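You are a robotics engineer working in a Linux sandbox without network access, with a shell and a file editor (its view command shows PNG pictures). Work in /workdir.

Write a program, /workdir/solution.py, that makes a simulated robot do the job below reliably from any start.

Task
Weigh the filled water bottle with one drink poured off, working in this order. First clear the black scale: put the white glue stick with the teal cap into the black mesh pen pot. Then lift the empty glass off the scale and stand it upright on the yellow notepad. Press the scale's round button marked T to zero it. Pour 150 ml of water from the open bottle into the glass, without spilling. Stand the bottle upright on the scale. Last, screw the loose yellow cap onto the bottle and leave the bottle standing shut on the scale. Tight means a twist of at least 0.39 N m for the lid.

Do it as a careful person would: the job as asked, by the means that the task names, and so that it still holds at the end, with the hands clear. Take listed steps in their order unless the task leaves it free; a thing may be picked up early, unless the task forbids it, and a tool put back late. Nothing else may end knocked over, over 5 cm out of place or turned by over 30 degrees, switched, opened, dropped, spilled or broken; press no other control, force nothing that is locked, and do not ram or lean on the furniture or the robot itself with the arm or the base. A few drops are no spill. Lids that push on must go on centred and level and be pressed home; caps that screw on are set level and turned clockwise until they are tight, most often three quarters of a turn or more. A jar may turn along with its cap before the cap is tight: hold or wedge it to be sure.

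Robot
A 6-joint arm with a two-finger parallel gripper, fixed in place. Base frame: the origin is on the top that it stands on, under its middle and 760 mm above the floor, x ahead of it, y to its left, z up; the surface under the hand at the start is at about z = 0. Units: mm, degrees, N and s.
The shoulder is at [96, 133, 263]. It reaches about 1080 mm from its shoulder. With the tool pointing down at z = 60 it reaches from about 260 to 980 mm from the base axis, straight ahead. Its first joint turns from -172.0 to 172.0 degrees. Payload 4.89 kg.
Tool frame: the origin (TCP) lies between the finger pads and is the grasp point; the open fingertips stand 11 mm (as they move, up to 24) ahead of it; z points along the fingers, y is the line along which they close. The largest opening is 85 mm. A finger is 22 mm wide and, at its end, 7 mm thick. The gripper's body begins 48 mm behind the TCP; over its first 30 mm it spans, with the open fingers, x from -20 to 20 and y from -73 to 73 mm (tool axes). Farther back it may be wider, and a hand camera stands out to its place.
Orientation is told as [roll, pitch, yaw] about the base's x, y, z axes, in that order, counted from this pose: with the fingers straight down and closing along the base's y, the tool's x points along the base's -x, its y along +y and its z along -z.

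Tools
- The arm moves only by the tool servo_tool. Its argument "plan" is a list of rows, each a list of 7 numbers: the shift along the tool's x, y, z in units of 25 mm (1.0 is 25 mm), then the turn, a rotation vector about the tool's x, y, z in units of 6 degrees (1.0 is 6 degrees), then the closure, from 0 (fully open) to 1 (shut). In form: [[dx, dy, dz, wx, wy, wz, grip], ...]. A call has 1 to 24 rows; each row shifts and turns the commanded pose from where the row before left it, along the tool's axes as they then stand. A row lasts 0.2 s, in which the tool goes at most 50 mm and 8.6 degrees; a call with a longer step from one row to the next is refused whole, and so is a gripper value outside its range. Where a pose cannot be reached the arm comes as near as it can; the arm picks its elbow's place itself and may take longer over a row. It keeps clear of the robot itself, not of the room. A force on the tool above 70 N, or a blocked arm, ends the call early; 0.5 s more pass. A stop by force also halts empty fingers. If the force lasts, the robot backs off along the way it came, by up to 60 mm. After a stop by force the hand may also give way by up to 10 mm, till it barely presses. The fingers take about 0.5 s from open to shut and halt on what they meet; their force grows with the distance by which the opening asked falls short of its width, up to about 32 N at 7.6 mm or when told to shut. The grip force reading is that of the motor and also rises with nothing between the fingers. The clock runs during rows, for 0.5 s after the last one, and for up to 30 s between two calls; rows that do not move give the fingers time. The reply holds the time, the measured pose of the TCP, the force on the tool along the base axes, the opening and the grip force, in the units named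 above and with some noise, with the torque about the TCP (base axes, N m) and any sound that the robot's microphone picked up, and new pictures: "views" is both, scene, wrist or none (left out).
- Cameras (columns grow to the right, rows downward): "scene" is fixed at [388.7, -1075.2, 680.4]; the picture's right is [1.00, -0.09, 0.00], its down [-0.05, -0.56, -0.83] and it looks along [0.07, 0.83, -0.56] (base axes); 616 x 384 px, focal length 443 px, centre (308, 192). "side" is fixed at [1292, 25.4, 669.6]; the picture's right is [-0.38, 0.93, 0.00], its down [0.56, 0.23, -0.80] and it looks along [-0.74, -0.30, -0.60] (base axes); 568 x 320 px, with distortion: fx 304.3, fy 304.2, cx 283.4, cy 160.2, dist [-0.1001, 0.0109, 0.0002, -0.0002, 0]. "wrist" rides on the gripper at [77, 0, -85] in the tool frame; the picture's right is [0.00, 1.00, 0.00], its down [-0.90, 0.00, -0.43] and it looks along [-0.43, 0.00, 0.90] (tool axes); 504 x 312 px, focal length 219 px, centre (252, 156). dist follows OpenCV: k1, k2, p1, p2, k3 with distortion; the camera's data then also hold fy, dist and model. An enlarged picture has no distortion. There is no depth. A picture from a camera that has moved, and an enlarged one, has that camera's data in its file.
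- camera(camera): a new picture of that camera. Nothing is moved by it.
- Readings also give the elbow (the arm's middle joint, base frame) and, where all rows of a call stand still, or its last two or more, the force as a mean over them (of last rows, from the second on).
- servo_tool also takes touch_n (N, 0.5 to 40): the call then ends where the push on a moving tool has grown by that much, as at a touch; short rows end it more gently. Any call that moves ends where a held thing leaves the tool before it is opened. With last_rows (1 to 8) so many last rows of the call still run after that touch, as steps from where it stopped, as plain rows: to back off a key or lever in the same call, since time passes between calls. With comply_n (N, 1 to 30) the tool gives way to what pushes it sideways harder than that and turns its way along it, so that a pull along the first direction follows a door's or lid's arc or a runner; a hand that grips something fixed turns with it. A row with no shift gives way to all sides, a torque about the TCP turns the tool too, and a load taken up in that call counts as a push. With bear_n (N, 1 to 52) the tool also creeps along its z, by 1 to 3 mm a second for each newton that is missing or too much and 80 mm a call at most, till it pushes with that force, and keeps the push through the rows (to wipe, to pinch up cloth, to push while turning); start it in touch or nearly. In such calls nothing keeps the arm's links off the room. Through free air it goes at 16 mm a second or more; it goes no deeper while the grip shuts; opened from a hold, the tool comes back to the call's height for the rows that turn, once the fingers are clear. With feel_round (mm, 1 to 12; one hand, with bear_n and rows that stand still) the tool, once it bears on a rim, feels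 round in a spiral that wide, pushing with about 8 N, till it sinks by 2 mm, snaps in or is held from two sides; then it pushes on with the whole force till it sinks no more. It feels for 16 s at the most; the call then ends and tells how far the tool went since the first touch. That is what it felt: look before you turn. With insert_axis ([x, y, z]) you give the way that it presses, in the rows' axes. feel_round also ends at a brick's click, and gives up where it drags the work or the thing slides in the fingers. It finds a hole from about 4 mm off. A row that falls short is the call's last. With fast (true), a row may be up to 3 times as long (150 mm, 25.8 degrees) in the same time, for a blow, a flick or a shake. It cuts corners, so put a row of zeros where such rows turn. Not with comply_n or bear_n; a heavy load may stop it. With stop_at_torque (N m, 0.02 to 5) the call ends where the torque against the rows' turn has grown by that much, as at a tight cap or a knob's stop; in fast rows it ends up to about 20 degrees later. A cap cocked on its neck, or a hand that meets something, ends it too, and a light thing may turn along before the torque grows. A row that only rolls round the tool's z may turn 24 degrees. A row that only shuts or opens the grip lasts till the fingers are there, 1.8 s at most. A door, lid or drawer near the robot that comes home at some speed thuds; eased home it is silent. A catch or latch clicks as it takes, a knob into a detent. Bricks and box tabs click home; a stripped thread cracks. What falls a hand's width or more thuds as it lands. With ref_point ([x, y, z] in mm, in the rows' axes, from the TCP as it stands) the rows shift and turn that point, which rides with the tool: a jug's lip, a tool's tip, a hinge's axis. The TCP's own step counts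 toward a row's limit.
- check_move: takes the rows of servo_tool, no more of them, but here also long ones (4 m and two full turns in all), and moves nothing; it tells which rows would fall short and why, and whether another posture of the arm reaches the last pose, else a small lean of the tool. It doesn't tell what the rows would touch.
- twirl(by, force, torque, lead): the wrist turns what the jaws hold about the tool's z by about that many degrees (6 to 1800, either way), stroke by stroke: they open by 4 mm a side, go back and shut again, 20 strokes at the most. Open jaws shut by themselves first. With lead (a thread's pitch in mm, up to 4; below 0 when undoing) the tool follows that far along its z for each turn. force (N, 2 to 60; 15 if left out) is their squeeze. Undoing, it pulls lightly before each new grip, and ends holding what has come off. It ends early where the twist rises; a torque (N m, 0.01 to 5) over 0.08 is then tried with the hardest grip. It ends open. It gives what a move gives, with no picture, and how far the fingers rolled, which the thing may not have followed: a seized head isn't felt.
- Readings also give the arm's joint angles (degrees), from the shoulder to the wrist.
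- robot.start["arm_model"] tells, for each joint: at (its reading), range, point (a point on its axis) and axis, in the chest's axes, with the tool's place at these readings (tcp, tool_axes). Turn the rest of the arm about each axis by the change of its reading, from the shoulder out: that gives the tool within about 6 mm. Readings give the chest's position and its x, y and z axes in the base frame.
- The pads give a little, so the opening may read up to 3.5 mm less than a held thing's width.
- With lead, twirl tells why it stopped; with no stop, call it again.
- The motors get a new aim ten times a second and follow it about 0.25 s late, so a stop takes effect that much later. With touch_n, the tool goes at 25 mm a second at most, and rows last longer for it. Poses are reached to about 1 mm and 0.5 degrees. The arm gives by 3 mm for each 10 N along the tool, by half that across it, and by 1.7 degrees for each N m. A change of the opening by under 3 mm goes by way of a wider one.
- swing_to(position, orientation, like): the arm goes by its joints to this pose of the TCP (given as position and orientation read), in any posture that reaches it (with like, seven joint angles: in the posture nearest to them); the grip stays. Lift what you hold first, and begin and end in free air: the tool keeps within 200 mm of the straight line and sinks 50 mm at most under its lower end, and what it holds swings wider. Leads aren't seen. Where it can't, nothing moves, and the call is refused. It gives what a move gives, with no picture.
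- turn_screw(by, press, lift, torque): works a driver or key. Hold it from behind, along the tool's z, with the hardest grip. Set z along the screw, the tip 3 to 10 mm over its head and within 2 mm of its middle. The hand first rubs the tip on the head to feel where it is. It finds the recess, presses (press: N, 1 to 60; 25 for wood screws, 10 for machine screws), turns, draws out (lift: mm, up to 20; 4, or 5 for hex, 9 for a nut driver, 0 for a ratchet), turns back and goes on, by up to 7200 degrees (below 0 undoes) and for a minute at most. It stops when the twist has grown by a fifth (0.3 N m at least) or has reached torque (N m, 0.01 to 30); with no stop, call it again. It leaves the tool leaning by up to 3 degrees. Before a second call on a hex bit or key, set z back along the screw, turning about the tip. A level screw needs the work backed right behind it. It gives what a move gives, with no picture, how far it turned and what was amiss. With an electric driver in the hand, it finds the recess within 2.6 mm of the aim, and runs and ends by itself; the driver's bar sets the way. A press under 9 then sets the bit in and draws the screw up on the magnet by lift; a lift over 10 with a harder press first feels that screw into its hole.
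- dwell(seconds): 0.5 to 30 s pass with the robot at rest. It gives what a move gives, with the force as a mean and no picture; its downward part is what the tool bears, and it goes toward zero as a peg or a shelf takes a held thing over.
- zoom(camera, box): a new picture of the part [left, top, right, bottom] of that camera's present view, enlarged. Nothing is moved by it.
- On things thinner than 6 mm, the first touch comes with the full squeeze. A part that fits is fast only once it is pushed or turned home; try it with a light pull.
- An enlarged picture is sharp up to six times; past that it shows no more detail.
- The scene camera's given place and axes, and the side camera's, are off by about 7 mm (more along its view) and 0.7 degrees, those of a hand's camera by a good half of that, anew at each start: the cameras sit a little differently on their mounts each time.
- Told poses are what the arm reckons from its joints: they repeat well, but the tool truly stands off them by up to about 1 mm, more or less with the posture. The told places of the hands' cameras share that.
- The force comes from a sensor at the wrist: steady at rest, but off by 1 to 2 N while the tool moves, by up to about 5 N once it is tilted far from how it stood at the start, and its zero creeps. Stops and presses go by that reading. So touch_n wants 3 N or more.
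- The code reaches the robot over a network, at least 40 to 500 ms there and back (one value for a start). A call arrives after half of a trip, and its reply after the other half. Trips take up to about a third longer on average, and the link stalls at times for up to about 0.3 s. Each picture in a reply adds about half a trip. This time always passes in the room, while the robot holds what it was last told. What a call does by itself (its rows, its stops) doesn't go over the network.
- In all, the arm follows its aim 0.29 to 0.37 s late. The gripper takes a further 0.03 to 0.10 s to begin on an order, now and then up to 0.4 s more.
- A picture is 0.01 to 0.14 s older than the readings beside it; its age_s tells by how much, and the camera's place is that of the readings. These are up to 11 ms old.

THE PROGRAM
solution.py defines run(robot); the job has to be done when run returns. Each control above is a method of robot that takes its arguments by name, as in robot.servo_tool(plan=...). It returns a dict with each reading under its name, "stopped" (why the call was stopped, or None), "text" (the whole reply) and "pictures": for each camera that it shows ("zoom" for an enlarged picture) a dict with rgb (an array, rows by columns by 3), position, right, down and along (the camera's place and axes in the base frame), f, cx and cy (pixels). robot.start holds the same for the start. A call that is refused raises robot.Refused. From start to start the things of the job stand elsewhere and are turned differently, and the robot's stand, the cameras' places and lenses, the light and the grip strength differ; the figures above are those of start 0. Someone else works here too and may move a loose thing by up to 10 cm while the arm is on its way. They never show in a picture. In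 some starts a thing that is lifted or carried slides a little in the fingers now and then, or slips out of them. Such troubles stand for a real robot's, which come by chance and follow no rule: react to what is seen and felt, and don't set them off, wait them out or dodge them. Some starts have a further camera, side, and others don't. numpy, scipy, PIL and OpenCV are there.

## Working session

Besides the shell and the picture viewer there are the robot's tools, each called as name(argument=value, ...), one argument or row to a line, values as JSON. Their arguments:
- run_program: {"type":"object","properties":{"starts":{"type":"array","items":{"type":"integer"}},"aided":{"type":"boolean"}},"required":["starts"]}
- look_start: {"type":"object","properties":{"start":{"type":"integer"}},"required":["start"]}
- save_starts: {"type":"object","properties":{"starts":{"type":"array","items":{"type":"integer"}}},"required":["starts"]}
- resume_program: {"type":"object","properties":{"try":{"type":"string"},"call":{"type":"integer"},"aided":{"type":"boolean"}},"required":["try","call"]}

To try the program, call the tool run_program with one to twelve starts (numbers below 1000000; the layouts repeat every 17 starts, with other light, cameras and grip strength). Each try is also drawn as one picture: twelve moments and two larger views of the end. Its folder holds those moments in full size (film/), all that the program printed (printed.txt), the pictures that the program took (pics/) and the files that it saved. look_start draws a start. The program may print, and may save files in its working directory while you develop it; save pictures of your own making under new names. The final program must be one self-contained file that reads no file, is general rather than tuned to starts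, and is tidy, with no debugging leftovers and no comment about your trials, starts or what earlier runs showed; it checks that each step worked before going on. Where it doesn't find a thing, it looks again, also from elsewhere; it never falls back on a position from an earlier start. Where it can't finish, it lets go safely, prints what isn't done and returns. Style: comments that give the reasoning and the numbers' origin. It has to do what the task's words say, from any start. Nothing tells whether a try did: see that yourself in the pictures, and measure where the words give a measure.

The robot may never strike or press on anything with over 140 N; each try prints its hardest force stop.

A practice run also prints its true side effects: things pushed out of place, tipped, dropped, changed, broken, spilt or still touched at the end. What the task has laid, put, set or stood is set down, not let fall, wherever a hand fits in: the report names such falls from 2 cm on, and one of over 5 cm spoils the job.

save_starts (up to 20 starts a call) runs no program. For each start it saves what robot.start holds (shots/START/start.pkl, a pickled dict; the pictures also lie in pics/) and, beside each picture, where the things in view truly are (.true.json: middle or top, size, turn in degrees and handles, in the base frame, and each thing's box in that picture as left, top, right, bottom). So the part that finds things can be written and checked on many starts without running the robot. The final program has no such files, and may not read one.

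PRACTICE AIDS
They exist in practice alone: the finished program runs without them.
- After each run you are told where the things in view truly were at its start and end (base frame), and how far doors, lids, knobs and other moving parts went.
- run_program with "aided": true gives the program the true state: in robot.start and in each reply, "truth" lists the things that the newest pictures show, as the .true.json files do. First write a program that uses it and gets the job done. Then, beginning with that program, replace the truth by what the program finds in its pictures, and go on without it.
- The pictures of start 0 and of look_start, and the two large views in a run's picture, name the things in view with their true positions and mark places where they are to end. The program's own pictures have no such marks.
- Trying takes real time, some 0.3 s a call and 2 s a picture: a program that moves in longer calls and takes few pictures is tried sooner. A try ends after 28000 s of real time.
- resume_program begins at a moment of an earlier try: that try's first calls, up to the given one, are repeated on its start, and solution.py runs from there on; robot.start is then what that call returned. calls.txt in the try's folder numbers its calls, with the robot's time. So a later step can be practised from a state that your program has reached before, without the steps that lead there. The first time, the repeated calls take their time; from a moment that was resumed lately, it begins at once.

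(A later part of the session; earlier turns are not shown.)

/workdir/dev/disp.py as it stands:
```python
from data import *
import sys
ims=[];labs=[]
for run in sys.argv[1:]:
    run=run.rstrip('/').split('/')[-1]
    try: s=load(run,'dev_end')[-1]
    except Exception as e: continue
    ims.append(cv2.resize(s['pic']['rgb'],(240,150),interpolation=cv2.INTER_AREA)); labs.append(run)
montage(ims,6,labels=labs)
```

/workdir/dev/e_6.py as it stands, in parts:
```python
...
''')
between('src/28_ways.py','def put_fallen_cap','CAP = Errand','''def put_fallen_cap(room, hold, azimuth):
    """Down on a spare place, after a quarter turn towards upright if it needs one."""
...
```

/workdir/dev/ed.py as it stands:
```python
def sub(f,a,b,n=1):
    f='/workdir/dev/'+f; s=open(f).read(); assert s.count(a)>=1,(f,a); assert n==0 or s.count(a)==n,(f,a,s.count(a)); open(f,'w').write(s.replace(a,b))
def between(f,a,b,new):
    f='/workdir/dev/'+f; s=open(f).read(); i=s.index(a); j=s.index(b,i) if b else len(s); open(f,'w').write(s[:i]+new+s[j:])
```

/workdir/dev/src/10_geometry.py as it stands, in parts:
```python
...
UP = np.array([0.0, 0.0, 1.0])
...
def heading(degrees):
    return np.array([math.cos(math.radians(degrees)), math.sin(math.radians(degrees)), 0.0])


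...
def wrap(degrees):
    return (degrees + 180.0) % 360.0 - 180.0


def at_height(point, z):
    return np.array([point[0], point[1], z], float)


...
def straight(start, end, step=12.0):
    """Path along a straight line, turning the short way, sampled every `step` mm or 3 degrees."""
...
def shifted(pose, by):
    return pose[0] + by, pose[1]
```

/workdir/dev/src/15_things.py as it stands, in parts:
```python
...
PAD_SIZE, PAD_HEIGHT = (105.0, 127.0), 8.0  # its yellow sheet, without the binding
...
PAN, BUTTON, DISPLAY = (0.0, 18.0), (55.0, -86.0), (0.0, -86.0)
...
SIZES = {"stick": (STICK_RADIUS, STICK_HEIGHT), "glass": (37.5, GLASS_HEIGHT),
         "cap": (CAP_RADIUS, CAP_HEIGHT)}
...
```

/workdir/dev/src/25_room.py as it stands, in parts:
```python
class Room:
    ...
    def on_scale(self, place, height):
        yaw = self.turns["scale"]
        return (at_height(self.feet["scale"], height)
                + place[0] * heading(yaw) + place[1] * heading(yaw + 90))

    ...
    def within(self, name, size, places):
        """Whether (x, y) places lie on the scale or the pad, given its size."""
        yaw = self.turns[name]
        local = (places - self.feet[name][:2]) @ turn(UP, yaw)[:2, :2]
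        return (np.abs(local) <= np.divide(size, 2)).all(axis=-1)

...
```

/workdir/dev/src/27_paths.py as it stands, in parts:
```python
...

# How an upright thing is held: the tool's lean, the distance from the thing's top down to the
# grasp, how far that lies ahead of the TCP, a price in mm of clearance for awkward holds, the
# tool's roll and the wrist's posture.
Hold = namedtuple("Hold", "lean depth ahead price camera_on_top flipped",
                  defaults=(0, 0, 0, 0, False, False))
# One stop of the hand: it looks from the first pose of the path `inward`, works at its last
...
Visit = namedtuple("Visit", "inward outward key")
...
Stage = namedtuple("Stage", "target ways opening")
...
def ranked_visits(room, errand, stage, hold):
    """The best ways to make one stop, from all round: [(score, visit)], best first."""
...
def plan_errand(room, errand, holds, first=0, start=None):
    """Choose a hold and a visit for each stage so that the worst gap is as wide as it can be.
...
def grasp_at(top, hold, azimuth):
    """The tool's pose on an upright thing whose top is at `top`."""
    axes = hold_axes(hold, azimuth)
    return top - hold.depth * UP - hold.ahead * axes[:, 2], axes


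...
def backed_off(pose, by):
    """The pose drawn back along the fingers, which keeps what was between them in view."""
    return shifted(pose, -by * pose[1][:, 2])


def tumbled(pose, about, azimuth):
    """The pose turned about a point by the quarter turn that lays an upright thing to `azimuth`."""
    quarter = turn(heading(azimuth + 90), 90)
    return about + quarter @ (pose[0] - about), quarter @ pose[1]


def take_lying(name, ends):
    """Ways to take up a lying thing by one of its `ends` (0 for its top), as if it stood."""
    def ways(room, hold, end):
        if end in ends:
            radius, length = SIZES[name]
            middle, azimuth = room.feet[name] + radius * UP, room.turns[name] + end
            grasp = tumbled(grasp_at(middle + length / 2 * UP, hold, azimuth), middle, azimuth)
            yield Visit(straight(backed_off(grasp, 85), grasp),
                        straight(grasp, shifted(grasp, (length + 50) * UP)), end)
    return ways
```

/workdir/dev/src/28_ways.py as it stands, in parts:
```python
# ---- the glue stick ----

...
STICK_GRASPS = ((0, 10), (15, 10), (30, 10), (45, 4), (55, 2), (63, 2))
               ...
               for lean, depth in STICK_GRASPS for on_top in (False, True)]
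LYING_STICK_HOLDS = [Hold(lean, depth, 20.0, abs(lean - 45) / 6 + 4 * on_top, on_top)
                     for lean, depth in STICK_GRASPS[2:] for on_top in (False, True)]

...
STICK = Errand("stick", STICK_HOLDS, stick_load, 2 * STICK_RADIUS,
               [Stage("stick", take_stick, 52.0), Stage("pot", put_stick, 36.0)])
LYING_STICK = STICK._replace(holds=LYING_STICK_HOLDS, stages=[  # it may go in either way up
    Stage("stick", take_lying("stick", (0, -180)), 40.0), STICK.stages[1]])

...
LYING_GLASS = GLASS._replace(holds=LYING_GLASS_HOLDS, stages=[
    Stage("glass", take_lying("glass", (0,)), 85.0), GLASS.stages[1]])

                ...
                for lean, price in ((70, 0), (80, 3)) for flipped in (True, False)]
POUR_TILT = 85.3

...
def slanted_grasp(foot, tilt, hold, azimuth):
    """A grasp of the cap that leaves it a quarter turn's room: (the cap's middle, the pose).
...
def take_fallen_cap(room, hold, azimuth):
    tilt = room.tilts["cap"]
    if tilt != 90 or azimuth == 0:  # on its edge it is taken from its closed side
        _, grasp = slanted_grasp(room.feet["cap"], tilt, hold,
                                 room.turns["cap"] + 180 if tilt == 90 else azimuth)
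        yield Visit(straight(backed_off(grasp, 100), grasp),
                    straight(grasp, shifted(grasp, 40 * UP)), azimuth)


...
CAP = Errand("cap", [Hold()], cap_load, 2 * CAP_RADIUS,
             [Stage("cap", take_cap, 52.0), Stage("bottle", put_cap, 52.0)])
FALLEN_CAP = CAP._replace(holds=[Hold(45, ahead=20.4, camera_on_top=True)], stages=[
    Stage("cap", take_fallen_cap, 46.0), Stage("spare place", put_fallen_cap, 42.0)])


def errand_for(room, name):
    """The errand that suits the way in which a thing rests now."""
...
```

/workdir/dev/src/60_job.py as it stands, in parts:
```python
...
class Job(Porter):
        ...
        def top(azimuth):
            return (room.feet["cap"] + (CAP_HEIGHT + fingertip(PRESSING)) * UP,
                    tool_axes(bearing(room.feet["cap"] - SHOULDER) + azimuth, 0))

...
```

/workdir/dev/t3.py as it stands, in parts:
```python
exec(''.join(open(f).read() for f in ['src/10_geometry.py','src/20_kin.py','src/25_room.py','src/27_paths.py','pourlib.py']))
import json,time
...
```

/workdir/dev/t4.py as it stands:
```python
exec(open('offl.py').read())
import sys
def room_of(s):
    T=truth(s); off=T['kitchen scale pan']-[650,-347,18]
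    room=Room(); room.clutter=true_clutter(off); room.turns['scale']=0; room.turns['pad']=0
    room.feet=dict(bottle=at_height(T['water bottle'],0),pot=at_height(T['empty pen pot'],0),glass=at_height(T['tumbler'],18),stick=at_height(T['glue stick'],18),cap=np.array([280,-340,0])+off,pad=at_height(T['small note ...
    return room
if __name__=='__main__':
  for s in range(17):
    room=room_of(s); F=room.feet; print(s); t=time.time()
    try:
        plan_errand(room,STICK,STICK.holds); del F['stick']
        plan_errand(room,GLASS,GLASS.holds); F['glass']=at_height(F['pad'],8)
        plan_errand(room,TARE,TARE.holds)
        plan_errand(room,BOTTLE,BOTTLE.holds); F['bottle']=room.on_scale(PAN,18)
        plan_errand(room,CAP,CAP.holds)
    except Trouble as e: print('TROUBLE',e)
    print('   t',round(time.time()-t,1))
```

```bash
cd /workdir/dev; python3 disp.py ../runs/022*; cat src/40_views.py src/42_shapes.py
```

```text
# --------------------------------------------------------------------------
# Pictures. All come from the wrist camera, which can be brought close to things.
# --------------------------------------------------------------------------

def log_colours(rgb):
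    """Lightness, yellowness and greenness as logarithms, so that shade shifts only the first.

    Greenness is counted from the line between wood and grey, along which glare moves a colour.
    """
    red, green, blue = np.log(rgb + 8).transpose(2, 0, 1)
    yellow = (red + green) / 2 - blue
    return np.dstack([(red + green + blue) / 3, yellow, green - red + 0.36 * yellow])


# Colours as boxes (lowest, highest) of log_colours, counted from the desk's wood, which takes out
# the light's strength and cast. Plain grey then lies at a yellowness of -0.7.
COLOURS = {"black": ((-9, -9, -9), (-0.5, -0.35, 0.15)),
           "dark": ((-9, -9, -9), (-0.55, 9, 9)),
           "teal": ((-9, -9, 0.25), (9, -0.75, 9)),
           "pale yellow": ((-0.15, -0.5, 0.06), (9, -0.05, 0.26)),
           "yellow": ((-9, 0.0, 0.08), (9, 9, 9))}
COLOUR_SOFTNESS = np.array([0.3, 0.2, 0.06])
FAINT_EDGE = 0.025  # an edge's strength that the cameras' grain and the wood's figure also reach


def blurred(image, pixels):
    return cv2.GaussianBlur(image, (0, 0), pixels)


def sample(image, places):
    """The image's values at an array (rows, columns, 2) of pixel places; zero outside it."""
    return cv2.remap(image, places.astype(np.float32), None, cv2.INTER_LINEAR)


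def finger_parts(opening):
    """Corners (tool axes) of the blocks that enclose each finger's pad and the links behind it."""
    tip, half = fingertip(opening), opening / 2
    pad = list(itertools.product((-12, 12), (half - 1, half + 13), (tip + 1, tip - 38)))
    links = [(x, y, z) for x in (-20, 20) for y, z in
             ((half - 3, tip - 40), (half + 18, tip - 36), (half / 2 + 56, tip - 60), (0, -62))]
    return [np.multiply(part, (1, side, 1)) for part in (pad, links) for side in (-1, 1)]


class View:
    """A picture with the pose of the tool that took it, prepared for matching shapes."""

    def __init__(self, picture, tool):
        self.rgb, self.tool = picture["rgb"], tool
        self.f, self.middle = picture["f"], np.array([picture["cx"], picture["cy"]]) - 0.5
        self.colours = log_colours(blurred(np.float32(self.rgb), 0.7))
        self.free = np.ones(self.rgb.shape[:2], np.float32)  # 0 where hand or load hide the room
        self.position = self.axes = self.wood = None
        self.maps = {}

    def mount(self, pose):
        """Place the camera, given its pose in the tool frame."""
        self.position, self.axes = self.tool[0] + self.tool[1] @ pose[0], self.tool[1] @ pose[1]

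    def hide(self, parts):
        """Blank what lies behind blocks that ride on the tool, each given by its corners."""
        for part in parts:
            corners = self.project(self.tool[0] + part @ self.tool[1].T).astype(np.int32)
            cv2.fillConvexPoly(self.free, cv2.convexHull(corners), 0.0)

    def project(self, points):
        """Pixel places of points; those behind the camera land far outside the picture."""
        local = (points - self.position) @ self.axes
        depth = local[..., 2:]
        places = self.middle + self.f * local[..., :2] / np.maximum(depth, 5)
        return np.where(depth > 5, places, -9000)

    def edges(self, blur):
        """Per pixel the edge's direction as a doubled angle, of length near 1 where it is clear.

        Doubling makes dark-to-light edges, light-to-dark edges and thin lines all count alike.
        The strength levels off, so that a faint rim weighs nearly as much as a bright glint.
        """
        if blur not in self.maps:
            smooth = blurred(self.colours * np.float32([1, 0.8, 1.2]), 0.6 * blur)
            down, right = np.gradient(smooth * blur, axis=(0, 1))
            cos, sin, energy = [blurred(part.sum(axis=2), 0.7 * blur) for part in (
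                right ** 2 - down ** 2, 2 * right * down, right ** 2 + down ** 2)]
            scale = self.free / (0.5 * energy + blurred(energy, 2.5 * blur) + FAINT_EDGE ** 2)
            self.maps[blur] = np.dstack([cos * scale, sin * scale, self.free])
        return self.maps[blur]

    def likeness(self, colour):
        """Per pixel, from 0 to 1, how well it fits one of COLOURS."""
        if colour not in self.maps:
            low, high = COLOURS[colour]
            inside = np.minimum(self.colours - self.wood - low, high - (self.colours - self.wood))
            fits = np.clip(0.5 + inside / COLOUR_SOFTNESS, 0, 1).min(axis=2)
            self.maps[colour] = np.dstack([fits * self.free, self.free]).astype(np.float32)
        return self.maps[colour]


# --------------------------------------------------------------------------
# Finding things by laying their known shapes over the pictures
# --------------------------------------------------------------------------

# A mark is a point on a thing, in polar form about its upright axis:
# (height, radius, angle, swing, flare, its edge's direction outward, round and up, weight).
# On a round thing angles count from the camera's side, and `swing` adds that share of the angle
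# at which the outline lies. This angle depends on `flare`, the wall's widening per mm of height.

def ring(height, radius, weight=1.0, count=20):
    return [(height, radius, 2 * math.pi * i / count, 0, 0, 0, 1, 0, weight / count)
            for i in range(count)]


def near_arc(height, radius, weight=1.0, count=10):
    return [(height, radius, 0, swing, 0, 0, 1, 0, weight / count)
            for swing in np.linspace(-0.9, 0.9, count)]


def walls(low, high, weight=1.0, count=6):
    """Both outlines between two (height, radius) levels."""
    flare = (high[1] - low[1]) / (high[0] - low[0])
    return [(height, radius, 0, swing, flare, flare, 0, 1, weight / 2 / count)
            for height, radius in np.linspace(low, high, count) for swing in (-1, 1)]


def line(start, end, weight=1.0, count=8):
    dx, dy, dz = np.subtract(end, start) / math.dist(start, end)
    return [(z, math.hypot(x, y), a, 0, 0, dx * math.cos(a) + dy * math.sin(a),
             dy * math.cos(a) - dx * math.sin(a), dz, weight / count)
            for x, y, z in np.linspace(start, end, count) for a in [math.atan2(y, x)]]


def frame(middle, size, height, corner, weight=1.0, count=8):
    """The sides of a level rectangle, less `corner` mm at each end."""
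    (x, y), (a, b), marks = middle, np.divide(size, 2), []
    for s in (-1, 1):
        marks += line((x - a + corner, y + s * b, height), (x + a - corner, y + s * b, height),
                      weight / 4, count)
        marks += line((x + s * a, y - b + corner, height), (x + s * a, y + b - corner, height),
                      weight / 4, count)
    return marks


def spots(points, weight=1.0):
    """Marks for a colour; with a negative weight, the colour should be absent there."""
    return [(z, math.hypot(x, y), math.atan2(y, x), 0, 0, 0, 0, 0, weight / len(points))
            for x, y, z in points]


def circle(height, radius, angles=range(0, 360, 45)):
    return [radius * heading(angle) + height * UP for angle in angles]


def grid(xs, ys, height):
    return [(x, y, height) for x in xs for y in ys]


class Shape:
    """The edges and coloured spots by which a thing is known.

    `grain` is the size in mm of the finest detail that matters: pictures are blurred to it.
    `enough` is the least fit that is believed, about two thirds of a clear sighting's.
    `focus` is the (height, half width) to be enlarged. A shape that is not round has `turns`,
    the bearings worth trying.
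    """

    def __init__(self, edges, colours=None, grain=1.0, enough=0.0, focus=None, turns=None):
        self.edges = np.array(edges, float)
        self.colours = {name: np.array(marks, float) for name, marks in (colours or {}).items()}
        self.grain, self.enough, self.focus, self.turns = grain, enough, focus, turns

    def place(self, marks, view, feet, axes):
        """Points and directions of the marks for an array of poses, and their weights."""
        height, radius, angle, swing, flare, outward, around, up, weight = marks.T
        angle, weight = np.tile(angle, (len(feet), 1)), np.tile(weight, (len(feet), 1))
        if self.turns is None:
            x, y, z = np.einsum("ni,nij->jn", view.position - feet, axes)[:, :, None]
            share = (radius + flare * (z - height)) / (np.hypot(x, y) + 1e-6)
            outline = np.arccos(np.clip(share, -1, 1))
            angle += np.arctan2(y, x) + swing * outline
            weight *= np.where(swing == 0, 1, np.minimum(outline, 1))  # from above no wall shows
        cos, sin, into_base = np.cos(angle), np.sin(angle), axes.transpose(0, 2, 1)
        points = np.dstack([radius * cos, radius * sin, height + 0 * cos])
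        ways = np.dstack([outward * cos - around * sin, outward * sin + around * cos, up + 0 * cos])
        return feet[:, None] + points @ into_base, ways @ into_base, weight

    def edge_fit(self, views, feet, axes, grain):
        """For each pose, near 1 if the pictures have edges all along the shape's, 0 by chance."""
        total, seen = 0, 0.25 * self.edges[:, -1].sum()  # little in view is little evidence
        for view in views:
            points, ways, weight = self.place(self.edges, view, feet, axes)
            places = view.project(points)
            du, dv = np.moveaxis(view.project(points + 0.1 * ways) - places, -1, 0)
            pixels = grain * view.f / np.linalg.norm(np.nan_to_num(points[0, 0]) - view.position)
            found = sample(view.edges(min(max(round(pixels), 1), 5)), places)
            along = found[..., 0] * (dv ** 2 - du ** 2) - found[..., 1] * 2 * du * dv
            total += (weight * along / (du ** 2 + dv ** 2 + 1e-12)).sum(axis=1)
            seen += (weight * found[..., 2]).sum(axis=1)
        return total / seen

    def colour_fit(self, views, feet, axes):
        """For each pose, up to 1 if the colours are where they belong and nowhere else."""
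        total, seen = np.zeros(len(feet)), 0.25
        for view, (colour, marks) in itertools.product(views, self.colours.items()):
            points, _, weight = self.place(marks, view, feet, axes)
            found = sample(view.likeness(colour), view.project(points))
            total += (weight * found[..., 0]).sum(axis=1)
            seen += (np.maximum(weight, 0) * found[..., 1]).sum(axis=1)
        return total / seen

    def best_pose(self, views, poses, ranges, steps):
        """The point of a lattice over `ranges` whose poses(points) fits best, and the belief in it.

        Colours sift the lattice first, since they are cheap and change slowly. The few best
        places are then climbed, with the pictures blurred less and less. A belief of 1 will do.
        """
        def fit(points, grain):
            feet, axes = poses(points)
            return np.nan_to_num(self.edge_fit(views, feet, axes, grain)
                                 + 0.5 * self.colour_fit(views, feet, axes))

        def in_parts(function, points):
            return np.concatenate([function(points[i:i + 4000])
                                   for i in range(0, len(points), 4000)])

        steps, peaks = np.array(steps, float), []
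        points = np.stack(np.meshgrid(*[np.arange(low, high + 1e-3, step or 1) for (low, high), step
                                        in zip(ranges, steps)]), axis=-1).reshape(-1, len(steps))
        if self.colours and len(points) > 2000:
            sifted = in_parts(lambda p: self.colour_fit(views, *poses(p)), points)
            points = points[np.argsort(-sifted)[:2000]]
        fits = in_parts(lambda p: fit(p, steps[0] / 1.5), points)
        for _ in range(4):
            start = points[np.argmax(fits)]
            fits[(np.abs(points - start) <= 3 * steps).all(axis=1)] = -9
            near, _ = climb(lambda p: fit(p, 2 * self.grain), start, steps / 2, 2)
            peaks.append(climb(lambda p: fit(p, self.grain), near, steps / 4, 5))
        point, best = max(peaks, key=lambda peak: peak[1])
        return point, best / self.enough


def climb(fit, start, steps, rounds):
    """Maximise fit(array of points) over a shrinking lattice round the best point so far."""
    lattice = np.array(list(itertools.product(*[(0, -s, s) if s else (0,) for s in steps])))
    for size in np.repeat(0.6 ** np.arange(rounds), 2):
        points = start + size * lattice
        fits = fit(points)
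        start = points[np.argmax(fits)]
    return start, fits.max()


# Here an upright cap shows its lit top, and an upturned one the shade of its inner wall.
CAP_FAR_SIDE = circle(CAP_HEIGHT, 8, range(140, 221, 20))

SHAPES = {
    "scale": Shape(
        frame((0, 0), SCALE_SIZE, SCALE_HEIGHT, 20)
        + frame(DISPLAY, DISPLAY_SIZE, SCALE_HEIGHT, 3, 0.5, 4),
        {"black": spots(grid((-70, 70), (-45, 20, 80), SCALE_HEIGHT))
         + spots(grid((-100, 100), (-70, 70), 0) + grid((-50, 50), (-125, 125), 0), -1)
         + spots(grid((-25, 25), (-94, -78), SCALE_HEIGHT), -0.3)},
        grain=2.0, enough=0.8, focus=(SCALE_HEIGHT, 150), turns=360),
    "pad": Shape(
        frame((0, 0), PAD_SIZE, PAD_HEIGHT, 4),
        {"pale yellow": spots(grid((-43, 43), (-54, 0, 54), PAD_HEIGHT))
         + spots(grid((-63, 63), (-40, 40), 0) + grid((-30, 30), (-75, 75), 0), -1)},
        grain=1.6, enough=0.65, focus=(PAD_HEIGHT, 100), turns=180),
    "pot": Shape(
        ring(POT_HEIGHT - 2, POT_RADIUS, 1, 24) + ring(POT_FLOOR, POT_RADIUS, 0.6)
        + walls((10, POT_RADIUS), (90, POT_RADIUS), 0.4),
        {"black": spots(circle(POT_FLOOR, 27))},
        grain=1.6, enough=0.65, focus=(55, 80)),
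    "bottle": Shape(
        near_arc(COLLAR_HEIGHT - 1.9, COLLAR_RADIUS, 0.5) + near_arc(COLLAR_HEIGHT + 1.9, 15.2, 0.5)
        + ring(BOTTLE_HEIGHT - 0.5, 12.2, 0.5) + walls((12, 31.7), (128, 31.7), 0.8, 8)
        + walls((146, 27.5), (182, 14.6), 0.5),
        {"yellow": spots(circle(COLLAR_HEIGHT, COLLAR_RADIUS, range(-80, 81, 20)))
         + spots([(0, 0, BOTTLE_HEIGHT), (22, 0, 160), (12, 20, 190), (12, -20, 190)], -1)},
        grain=0.8, enough=0.38, focus=(COLLAR_HEIGHT, 45)),
    "glass": Shape(
        ring(GLASS_HEIGHT, 38.5, 1, 32) + near_arc(2, 35.7, 0.3) + walls((6, 36), (80, 39.3), 0.5),
        grain=1.2, enough=0.33, focus=(60, 75)),
    "stick": Shape(
        ring(94.5, STICK_RADIUS, 0.6, 12) + near_arc(STICK_HEIGHT - STICK_CAP, STICK_RADIUS, 0.3, 6)
        + near_arc(0.5, STICK_RADIUS, 0.3, 6) + walls((5, STICK_RADIUS), (90, STICK_RADIUS)),
        {"teal": spots(grid([11], (-4, 4), 66) + grid([11], (-4, 4), 88) + grid([6], (-4, 4), 95))
         + spots(circle(STICK_HEIGHT, 22, (-100, 100)) + [(12, 0, 15)], -1)},
        grain=0.8, enough=0.62, focus=(55, 65)),
    "cap": Shape(
        ring(11, 15.2) + near_arc(0, CAP_RADIUS, 0.5) + ring(12.5, 10.3, 0.4, 12),
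        {"yellow": spots(circle(CAP_HEIGHT, 12) + grid([15], (-5, 5), 6))
         + spots(circle(5, 26), -1), "dark": spots(CAP_FAR_SIDE, -0.6)},
        grain=0.5, enough=0.5, focus=(8, 35)),
}

# The other tilts in which a thing may come to rest after a fall. On its edge, the cap looks
# nearly the same from either side. Upside down it shows its open end and its pale liner.
FALLEN = {
    "stick": {90: SHAPES["stick"]},
    "glass": {90: Shape(SHAPES["glass"].edges, grain=1.2, enough=0.42)},
    "cap": {90: Shape(near_arc(0.5, CAP_RADIUS) + near_arc(12, 15.6)
                      + walls((2, CAP_RADIUS), (11, CAP_RADIUS), 0.7, 3),
                      {"yellow": spots(circle(4, 16, range(-60, 61, 30))
                                       + circle(9, 16, range(-60, 61, 30)))
                       + spots(circle(6.5, 24, (-90, 90)) + [(16, 0, -14), (16, 0, 27)], -1)},
                      grain=0.5, enough=0.6),
            180: Shape(ring(12.5, 15.4) + ring(12.5, 13.8) + near_arc(1.5, 15, 0.4)
                       + ring(2, 9.9, 0.7, 12),
                       {"yellow": spots(circle(CAP_HEIGHT, 15) + grid([15], (-5, 5), 6))
                        + spots(circle(5, 26), -1) + spots(grid((-5, -1), (-4, 4), 2), -0.5),
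                        "dark": spots(CAP_FAR_SIDE, 0.6)},
                       grain=0.5, enough=0.5)},
}

WATER = Shape(ring(0, 35.3, 1, 32), grain=0.6, enough=0.33)  # its surface in the glass

# The pads of the open fingers, in tool axes: both long edges and both ends of the light side
# that faces the camera, and the tip and far edge of the gripping face.
FINGERS = Shape([mark for s in (-1, 1) for mark in
                 line((11, 49.4 * s, 6), (11, 49.7 * s, -24))
                 + line((11, 44.1 * s, 6), (11, 44.2 * s, -24))
                 + line((11, 44.8 * s, -25.8), (11, 48.3 * s, -25.8), 0.7)
                 + line((10.4, 43.5 * s, 9.7), (10.4, 48.5 * s, 9.7), 0.4)
                 + line((6, 42.4 * s, 10.5), (-6, 42.4 * s, 10.5), 0.7)
                 + line((-11, 43.1 * s, 5), (-11, 43.0 * s, -22))],
                grain=0.5, enough=0.45, turns=0)
```

View /workdir/dev/v/m.png

```text
The path /workdir/dev/v/m.png does not exist. Please provide a valid path.
```

View /workdir/runs/022_start2/film.png

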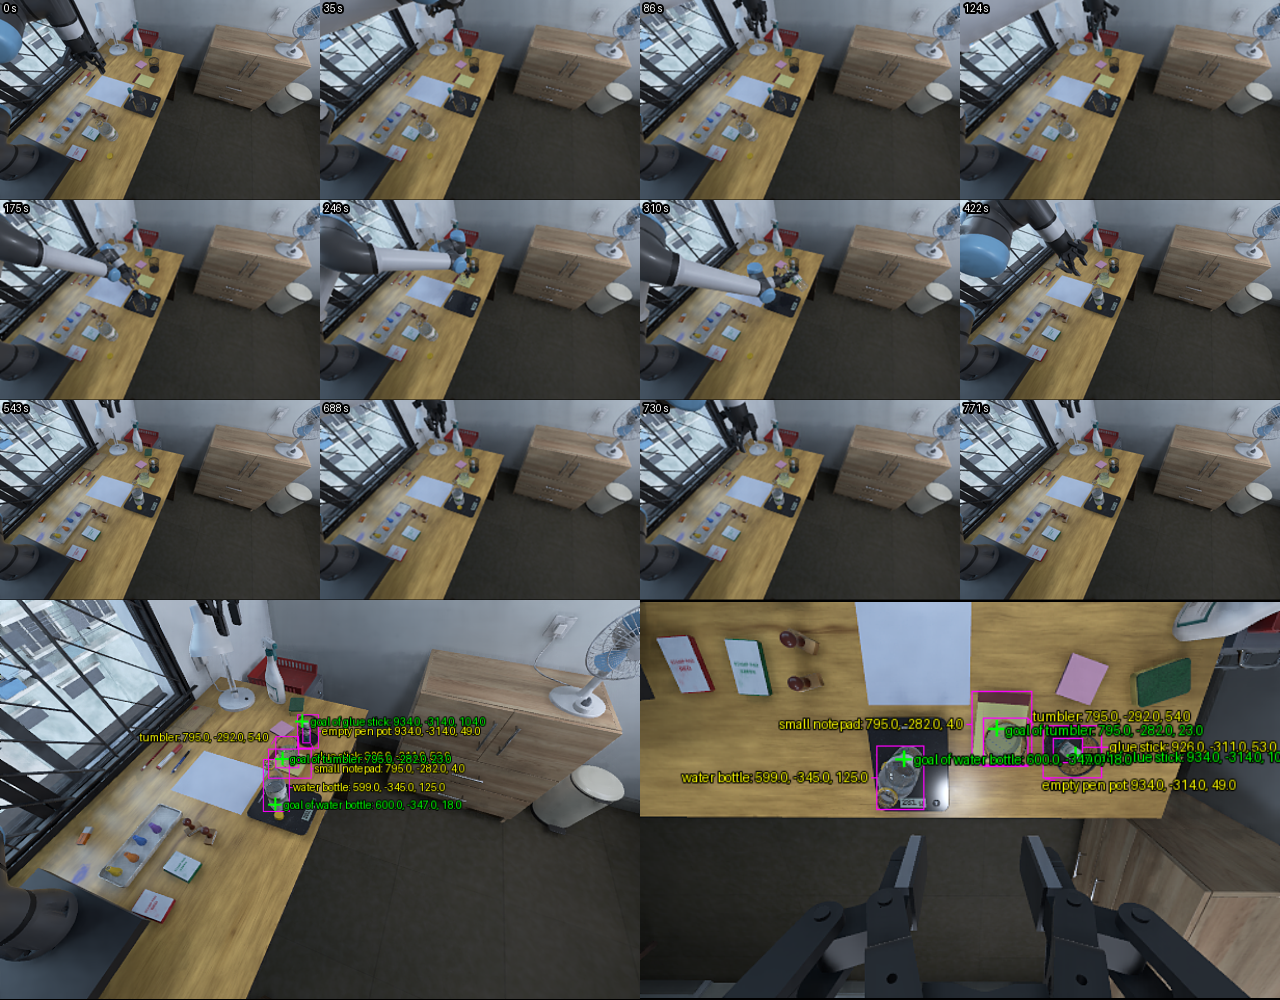

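```bash
cd /workdir/dev; cat disp.py | head -30; ls /workdir /workdir/v | head -40
```

```text
from data import *
import sys
ims=[];labs=[]
for run in sys.argv[1:]:
    run=run.rstrip('/').split('/')[-1]
    try: s=load(run,'dev_end')[-1]
    except Exception as e: continue
    ims.append(cv2.resize(s['pic']['rgb'],(240,150),interpolation=cv2.INTER_AREA)); labs.append(run)
montage(ims,6,labels=labs)
/workdir:
dev
mont.py
pics
plot.py
runs
shots
show_truth.py
solution.py
start0
v

/workdir/v:
m.png
m2.png
p.png
scenes0.png
scenes1.png
scenes2.png
```

View /workdir/v/m.png

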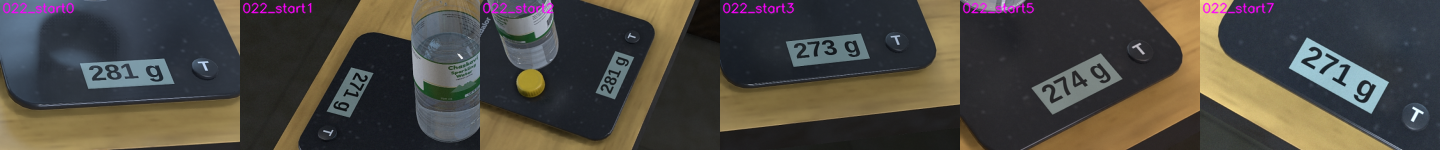

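```bash
cd /workdir/dev; ls ../runs | tr '\n' ' '; python3 disp.py ../runs/01[4567]*; for r in ../runs/01[4567]* ../runs/022*; do echo $(basename $r) $(grep -h '^# water' $r/log.txt | tail -1) $(grep -h 'plan bottle' $r/log.txt | head -1 | cut -c14-) $(grep -h '^# in hand' $r/log.txt | cut -c11- | tr '\n' ';'); done
```

```text
002_start0 003_start0 003_start3 004_start6 005_start7 006_start7 007_start7 008_start7 009_start7 010_start7 011_start0 011_start1 012_start0 012_start1 013_start0 013_start2 013_start3 013_start4 013_start5 013_start6 013_start7 013_start8 014_start10 014_start9 015_start9 016_start11 016_start12 016_start13 016_start14 016_start15 016_start16 017_start17 017_start18 017_start19 017_start20 017_start21 017_start22 017_start23 017_start24 017_start25 017_start26 017_start27 017_start28 018_start25 019_start25 020_start25 021_start25 022_start0 022_start1 022_start2 022_start3 022_start5 022_start7 014_start10 (80, True, True, 95.0) [-80, (-10, -90), -40] 93.98 83.64;92.86 86.92;94.31 82.99;94.36 82.73;
014_start9 (70, True, False, 95.0) [130, (90, -90), 90] 83.48 84.04;87.28 78.61;87.76 78.53;87.51 75.72;
015_start9
016_start11 (70, True, True, 95.0) [-70, (-40, -90), -40] 94.0 70.5;93.5 69.0;94.0 68.5;94.0 68.5;
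016_start12 (70, True, True, 95.0) [-70, (-10, 90), -40] 95.0 69.5;94.5 70.0;95.0 70.0;94.5 70.0;
016_start13 (70, True, True, 95.0) [-100, (-20, 90), -40] 95.0 69.5;93.5 71.0;95.0 70.0;95.0 69.5;94.0 70.5;90.0 75.0;95.5 70.0;94.5 71.0;91.0 75.0;95.0 70.0;94.5 70.5;90.5 75.0;
016_start14 (70, True, True, 95.0) [-60, (0, 90), -40] 94.0 70.5;95.5 69.0;95.0 70.0;94.0 70.5;
016_start15
016_start16 (70, True, False, 95.0) [80, (50, -90), 80] 93.0 71.0;93.0 71.0;89.0 75.0;92.0 72.0;
017_start17
017_start18 # water 142.92 lighter 1.45 (70, True, True, 95.0) [-80, (-10, 90), -40] 94.5 70.5;94.0 71.0;95.0 70.5;95.0 70.5;
017_start19 # water 140.37 lighter 1.28 (70, True, True, 95.0) [-90, (-20, 90), -40] 95.0 69.0;94.0 69.5;94.5 69.5;94.0 69.5;
017_start20 # water 148.32 lighter 0.97 (70, True, True, 95.0) [-110, (-10, 90), -40] 97.5 67.5;94.5 70.0;94.5 70.0;94.0 70.0;
017_start21 # water 138.82 lighter 1.19 (70, True, False, 95.0) [100, (80, -90), 80] 93.0 71.5;92.5 72.0;92.0 73.0;93.0 72.0;
017_start22
017_start23 # water 139.39 lighter 1.14 (70, True, False, 95.0) [120, (50, -90), 70] 94.0 70.5;94.0 70.5;94.5 70.0;94.5 70.0;
017_start24 # water 147.4 lighter 0.63 (70, True, True, 95.0) [-80, (-20, 90), -40] 95.0 71.0;96.0 70.0;96.0 70.0;96.5 69.5;
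017_start25 # water 137.56 lighter 1.21 (80, True, True, 95.0) [-60, (0, -90), -40] 93.5 83.0;95.5 79.5;96.0 79.0;88.5 77.5;
017_start26 # water 133.38 lighter 2.13 (70, True, False, 95.0) [130, (90, -90), 90] 96.0 68.5;92.5 71.5;93.0 71.0;93.0 71.0;
017_start27 # water 141.03 lighter 1.13 (80, True, True, 95.0) [-80, (-10, -90), -40] 96.0 79.0;96.0 79.5;96.5 79.0;96.0 79.0;
017_start28
022_start0 # water 0.0 lighter 1.17 (70, 95.0, 0, 0) [-110, (-30, 90), -40] 96.0 68.5;94.5 70.0;96.0 68.5;95.0 69.5;
022_start1 # water 153.59 lighter 1.18 (70, 95.0, 0, 0) [-80, (-10, 90), -40] 94.5 70.0;95.0 70.0;95.5 69.5;95.5 69.0;
022_start2 # water 134.73 lighter 1.49 (70, 95.0, 0, 0) [-90, (-20, 90), -40] 96.5 69.5;96.5 69.5;96.0 70.0;96.0 69.0;
022_start3 # water 151.09 lighter 1.47 (70, 95.0, 0, 0) [-110, (-10, 90), -40] 95.5 70.0;94.5 71.0;95.0 70.0;95.0 70.5;
022_start5 # water 141.74 lighter 0.96 (70, 95.0, 0, 0) [-70, (0, 90), -40] 96.5 68.5;97.0 68.0;95.0 70.0;96.5 68.5;
022_start7 # water 151.62 lighter 1.39 (70, 95.0, 0, 0) [-80, (-20, 90), -40] 96.0 69.5;98.0 68.0;97.5 68.5;97.0 68.5;grep: ../runs/015_start9/log.txt: No such file or directory
grep: ../runs/015_start9/log.txt: No such file or directory
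grep: ../runs/015_start9/log.txt: No such file or directory
```

View /workdir/v/m.png

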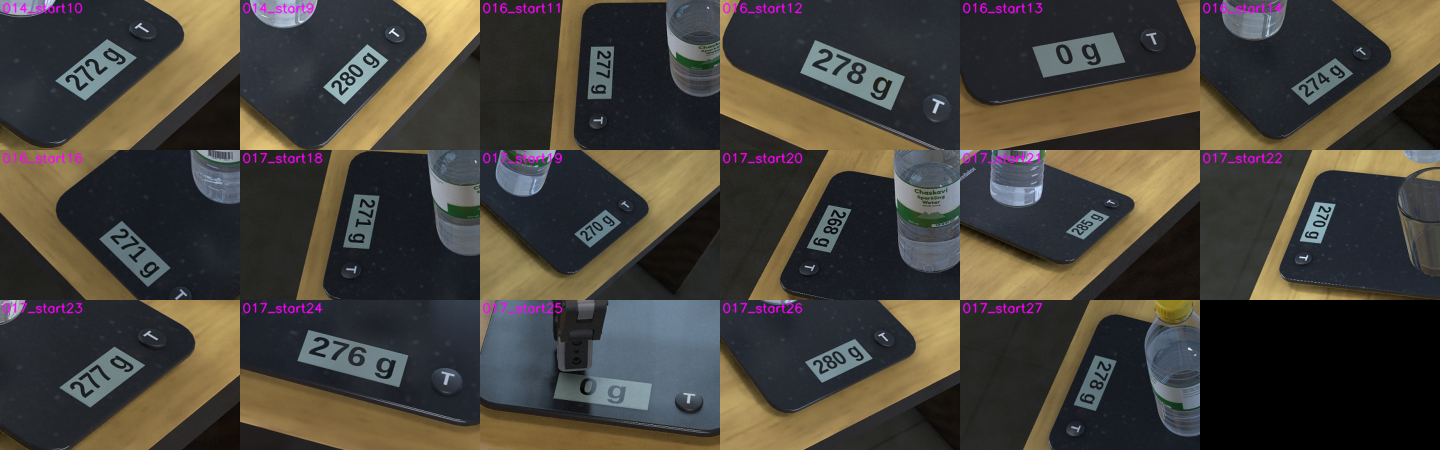

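```bash
cd /workdir/dev; cat t8.py; cat offl.py | head -60; cat ed.py
```

```text
exec(open('t4.py').read().split("if __name__")[0])
import io,contextlib
rng=np.random.default_rng(int(sys.argv[2]) if len(sys.argv)>2 else 0)
name=sys.argv[1]; ok=0;n=0
for s in range(17):
  for k in range(3):
    room=room_of(s); F=room.feet; room.tilts={k:0 for k in F}; room.spares=np.linspace(F['cap'],F['scale'],8)[:4]
    if name!='stick': del F['stick']
    if name=='cap': F['glass']=at_height(F['pad'],8); F['bottle']=room.on_scale(PAN,18)
    a,b=F[name],F[dict(stick='pot',glass='pad',cap='bottle')[name]]
    while True:
        p=a+(b-a)*rng.uniform()+rng.normal(0,50,3); p[2]=0; az=rng.uniform(-180,180)
        r,l=SIZES[name]; P=np.array([p+heading(az)*t*(l/2-min(r,l/2)*.5) for t in (-1,0,1)])
        g=room.ground(name,P[:,:2],90)
        if p[1]>-480 and np.ptp(g)==0 and room.gaps(P+(g[0]+r)*UP,r,(name,)).min()>0: break
    F[name]=at_height(p,g[0]); room.turns[name]=az; room.tilts[name]=90 if name!='cap' else (0,90,180)[k]
    e=errand_for(room,name); t=time.time(); n+=1
    try:
        with contextlib.redirect_stdout(io.StringIO()) as o: plan_errand(room,e,e.holds)
        ok+=1
        if '-v' in sys.argv: print(s,np.round(F[name]),round(az),o.getvalue().strip())
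    except Trouble as ex: print(s,np.round(F[name]),round(az),room.tilts[name],[max(len(ranked_visits(room,e,st,h)) for h in e.holds) for st in e.stages],'near',{k:round(apart(v,p)) for k,v in F.items() if k!=name and apart(v,p)<150})
print(name,ok,'of',n)
import json,time,glob,pickle
exec(''.join(open(f).read() for f in sorted(glob.glob('/workdir/dev/src/[1234]*.py'))))
_pe=plan_errand
def plan_errand(room,errand,holds,first=0,start=None):
    stages=errand.stages[first:]; hold,visits=_pe(room,errand,holds,first,start)
    gaps=[round(visit_clearance(room,errand,s,hold,v)) for s,v in zip(stages,visits)]
    legs=[best_route(room,pose_of(a.outward,-1),pose_of(b.inward,0),hold.flipped,errand.width,errand.load(hold),(errand.name,)) for a,b in zip(visits,visits[1:])]
    print('   #',errand.name,tuple(hold)[:4],[v.key for v in visits],gaps,[(round(g),round(p[0][:,2].max())) for g,p in legs])
    return hold,visits
def truth(s):
    return {t['name']:np.array(t.get('centre',t.get('top')),float) for c in ('scene','side','wrist') for t in json.load(open(f'/workdir/shots/{s}/pics/000_{c}.true.json'))['things']}
def true_clutter(off):
    lamp=np.array([942,-25,346])+off
    pts=[lamp+np.array([r*math.cos(a),r*math.sin(a),h]) for a in np.arange(0,6.3,.2) for r,h in ((80,-40),(80,0),(60,40),(40,100))]
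    for (x,y,r,top) in [(465,-120,25,70),(460,-190,25,70),(1162,-73,45,290)]:
        pts+=[off+[x+r*math.cos(a),y+r*math.sin(a),z] for a in np.arange(0,6.3,.5) for z in np.linspace(20,top,8)]
    return cKDTree(pts)
def sub(f,a,b,n=1):
    f='/workdir/dev/'+f; s=open(f).read(); assert s.count(a)>=1,(f,a); assert n==0 or s.count(a)==n,(f,a,s.count(a)); open(f,'w').write(s.replace(a,b))
def between(f,a,b,new):
    f='/workdir/dev/'+f; s=open(f).read(); i=s.index(a); j=s.index(b,i) if b else len(s); open(f,'w').write(s[:i]+new+s[j:])
```

```bash
cd /workdir/dev; cat > t10.py <<'E'
exec(open('t4.py').read().split("if __name__")[0])
import io,contextlib
rng=np.random.default_rng(1)
ok=0;n=0
for s in range(0,17,2):
  for k in range(6):
    room=room_of(s); F=room.feet; room.tilts={k:0 for k in F}
    places = np.linspace(at_height(room.feet["cap"], 0), room.feet["scale"], 8)[:4]
    room.spares = places[~room.within("pad", np.add(PAD_SIZE, 70), places[:, :2])]
    del F['stick']; F['glass']=at_height(F['pad'],8); F['bottle']=room.on_scale(PAN,18)
    d=rng.uniform(49,80); b=rng.uniform(90,270); p=F['bottle']+d*heading(b); az=rng.uniform(-180,180)
    F['cap']=at_height(p,18); room.turns['cap']=az; room.tilts['cap']=(0,180,90)[k%3]
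    e=errand_for(room,'cap'); n+=1
    try:
        with contextlib.redirect_stdout(io.StringIO()) as o: plan_errand(room,e,e.holds)
        ok+=1
    except Trouble as ex: print(s,round(d),round(b),round(wrap(az-b)),room.tilts['cap'],[max(len(ranked_visits(room,e,st,h)) for h in e.holds) for st in e.stages])
print(ok,'of',n)
E
time python3 t10.py; python3 - <<'E'
from ed import *
sub('src/28_ways.py','''        yield Visit(straight(backed_off(grasp, 100), grasp),
                    straight(grasp, shifted(grasp, 40 * UP)), azimuth)''','''        yield Visit(straight(backed_off(grasp, 100), grasp),
                    straight(grasp, backed_off(grasp, 55)), azimuth)''')
sub('src/28_ways.py','POUR_TILT = 85.3','POUR_TILT = 85.45')
E
python3 t10.py
```

```text
0 75 164 -146 90 [0, 6]
0 50 226 148 0 [4, 6]
0 63 114 -149 90 [0, 6]
2 55 137 -47 0 [4, 6]
2 79 220 154 90 [0, 6]
4 50 185 160 0 [4, 6]
4 51 205 -78 180 [4, 6]
4 54 238 -172 180 [6, 6]
6 55 105 23 0 [6, 6]
6 56 205 -95 180 [6, 6]
6 79 117 -123 90 [0, 6]
8 50 211 -60 180 [4, 6]
8 75 249 168 90 [0, 6]
8 54 158 136 90 [0, 6]
10 49 137 -166 180 [3, 6]
10 52 204 113 90 [0, 6]
10 60 188 63 90 [0, 6]
12 51 136 -42 180 [3, 6]
12 71 113 -158 90 [0, 6]
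12 60 171 142 90 [0, 6]
14 52 127 156 0 [4, 6]
14 79 229 -125 90 [0, 6]
14 64 128 99 90 [0, 6]
16 79 162 124 90 [0, 6]
16 55 161 103 180 [5, 6]
29 of 54
0 75 164 -146 90 [0, 6]
0 63 114 -149 90 [0, 6]
2 79 220 154 90 [0, 6]
6 79 117 -123 90 [0, 6]
8 75 249 168 90 [0, 6]
8 54 158 136 90 [0, 6]
10 52 204 113 90 [0, 6]
10 60 188 63 90 [0, 6]
12 71 113 -158 90 [0, 6]
12 60 171 142 90 [0, 6]
14 79 229 -125 90 [0, 6]
14 64 128 99 90 [0, 6]
16 79 162 124 90 [0, 6]
41 of 54
real	0m36.840s
user	0m36.959s
sys	0m0.048s
```

```bash
cd /workdir/dev; python3 - <<'E'
from ed import *
sub('src/27_paths.py','''# How an upright thing is held: the tool's lean, the distance from the thing's top down to the
# grasp, how far that lies ahead of the TCP, a price in mm of clearance for awkward holds, the
# tool's roll and the wrist's posture.
Hold = namedtuple("Hold", "lean depth ahead price camera_on_top flipped",
                  defaults=(0, 0, 0, 0, False, False))''','''# How an upright thing is held: the tool's lean, the distance from the thing's top down to the
# grasp, how far that lies ahead of the TCP, a price in mm of clearance for awkward holds, the
# tool's roll and the wrist's posture. With an `end` of 180, a lying thing's foot counts as its top.
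Hold = namedtuple("Hold", "lean depth ahead price camera_on_top flipped end",
                  defaults=(0, 0, 0, 0, False, False, 0))''')
between('src/28_ways.py','def take_lying(','# ---- the glue stick','''def take_lying(name):
    """The way to take up a lying thing: as if it stood, so that it can be set down upright."""
    def ways(room, hold, key):
        if key == 0:
            radius, length = SIZES[name]
            middle, azimuth = room.feet[name] + radius * UP, room.turns[name] + hold.end
            grasp = tumbled(grasp_at(middle + length / 2 * UP, hold, azimuth), middle, azimuth)
            yield Visit(straight(backed_off(grasp, 85), grasp),
                        straight(grasp, shifted(grasp, (length + 50) * UP)), key)
    return ways


''')
sub('src/28_ways.py','''LYING_STICK_HOLDS = [Hold(lean, depth, 20.0, abs(lean - 45) / 6 + 4 * on_top, on_top)
                     for lean, depth in STICK_GRASPS[2:] for on_top in (False, True)]''','''LYING_STICK_HOLDS = [  # it may go in either way up, but is better seen with its cap on top
    Hold(lean, depth, 20.0, abs(lean - 45) / 6 + 4 * on_top + end / 30, on_top, end=end)
    for lean, depth in STICK_GRASPS[2:] for on_top in (False, True) for end in (0, 180)]''')
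sub('src/28_ways.py','''LYING_STICK = STICK._replace(holds=LYING_STICK_HOLDS, stages=[  # it may go in either way up
    Stage("stick", take_lying("stick", (0, -180)), 40.0), STICK.stages[1]])''','''LYING_STICK = STICK._replace(holds=LYING_STICK_HOLDS, stages=[
    Stage("stick", take_lying("stick"), 40.0), STICK.stages[1]])''')
sub('src/28_ways.py','take_lying("glass", (0,))','take_lying("glass")')
sub('src/28_ways.py','''    if tilt != 90 or azimuth == 0:  # on its edge it is taken from its closed side
        _, grasp = slanted_grasp(room.feet["cap"], tilt, hold,
                                 room.turns["cap"] + 180 if tilt == 90 else azimuth)''','''    if tilt != 90 or azimuth == 0:  # on its edge, only its closed side leads straight to upright
        _, grasp = slanted_grasp(room.feet["cap"], tilt, hold,
                                 room.turns["cap"] + 180 - hold.end if tilt == 90 else azimuth)''')
sub('src/28_ways.py','''FALLEN_CAP = CAP._replace(holds=[Hold(45, ahead=20.4, camera_on_top=True)], stages=[
    Stage("cap", take_fallen_cap, 46.0), Stage("spare place", put_fallen_cap, 42.0)])''','''FALLEN_CAP = CAP._replace(
    holds=[Hold(45, 0, 20.4, end / 6, camera_on_top=True, end=end) for end in (0, 180)],
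    stages=[Stage("cap", take_fallen_cap, 46.0), Stage("spare place", put_fallen_cap, 42.0)])''')
E
python3 t10.py; python3 t8.py cap; python3 t8.py stick; python3 t8.py glass
```

```text
0 75 164 -146 90 [0, 6]
0 63 114 -149 90 [0, 6]
2 79 220 154 90 [0, 6]
6 79 117 -123 90 [0, 6]
8 75 249 168 90 [0, 6]
8 54 158 136 90 [0, 6]
10 52 204 113 90 [0, 6]
10 60 188 63 90 [0, 6]
12 71 113 -158 90 [0, 6]
12 60 171 142 90 [0, 6]
14 79 229 -125 90 [0, 6]
14 64 128 99 90 [0, 6]
16 79 162 124 90 [0, 6]
41 of 54
0 [ 683. -299.   18.] 157 90 [0, 6] near {'bottle': 58, 'scale': 74}
3 [ 357. -306.    0.] -161 90 [0, 6] near {}
4 [ 547. -244.    0.] 0 90 [0, 6] near {'bottle': 116, 'scale': 125}
5 [ 658. -311.   18.] 173 90 [0, 6] near {'bottle': 59, 'scale': 58}
8 [ 561. -327.    0.] 148 90 [0, 6] near {'bottle': 91, 'scale': 97}
9 [ 579. -371.   18.] -43 90 [0, 6] near {'bottle': 77, 'scale': 60}
13 [ 504. -277.    0.] 3 90 [0, 6] near {}
14 [ 351. -229.    0.] 149 90 [0, 6] near {}
cap 43 of 51
1 [ 663. -424.   18.] -51 90 [0, 6] near {'glass': 107, 'scale': 60}
2 [ 974. -213.    0.] 120 90 [0, 6] near {'pot': 109}
4 [ 937. -427.    0.] 84 90 [0, 5] near {'pot': 141}
7 [ 786. -479.    0.] 26 90 [0, 6] near {}
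8 [ 735. -257.    0.] -27 90 [0, 6] near {'glass': 127, 'scale': 137}
9 [ 738. -320.    0.] 4 90 [0, 6] near {'scale': 138}
11 [ 756. -360.    0.] 90 90 [0, 6] near {'pot': 92, 'glass': 142, 'pad': 141, 'scale': 106}
11 [ 783. -305.    0.] -121 90 [0, 6] near {'pot': 131, 'pad': 103, 'scale': 146}
12 [ 793. -416.    0.] 149 90 [0, 6] near {'pot': 110}
13 [1007. -346.    0.] 47 90 [0, 6] near {'pot': 57}
15 [ 534. -446.    0.] -52 90 [0, 6] near {'scale': 142}
16 [ 744. -400.    0.] -45 90 [0, 6] near {'pot': 55, 'scale': 148}
stick 39 of 51
0 [ 687. -398.   18.] -28 90 [0, 6] near {'scale': 50}
1 [ 783. -203.    0.] 9 90 [0, 6] near {'pad': 115}
2 [ 770. -254.    8.] -39 90 [0, 6] near {'pad': 38}
4 [ 831. -245.    0.] -14 90 [0, 6] near {}
5 [ 776. -227.    0.] 84 90 [0, 6] near {}
7 [ 705. -296.   18.] -31 90 [0, 6] near {'scale': 88}
7 [ 637. -386.   18.] -176 90 [0, 6] near {'scale': 25}
8 [ 891. -342.    0.] 130 90 [0, 6] near {'pot': 82, 'pad': 85}
10 [ 711. -106.    0.] 3 90 [0, 6] near {'pad': 116}
12 [755. -70.   0.] -27 90 [0, 6] near {'pad': 137}
15 [ 696. -281.   18.] 4 90 [0, 6] near {'pot': 144, 'scale': 96}
15 [ 667. -379.   18.] 20 90 [0, 6] near {'pot': 143, 'scale': 22}
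15 [ 753. -165.    0.] 27 90 [0, 6] near {'pad': 126}
glass 38 of 51Traceback (most recent call last):
  File "<stdin>", line 11, in <module>
  File "/workdir/dev/ed.py", line 4, in between
    f='/workdir/dev/'+f; s=open(f).read(); i=s.index(a); j=s.index(b,i) if b else len(s); open(f,'w').write(s[:i]+new+s[j:])
                                             ~~~~~~~^^^
ValueError: substring not found
```

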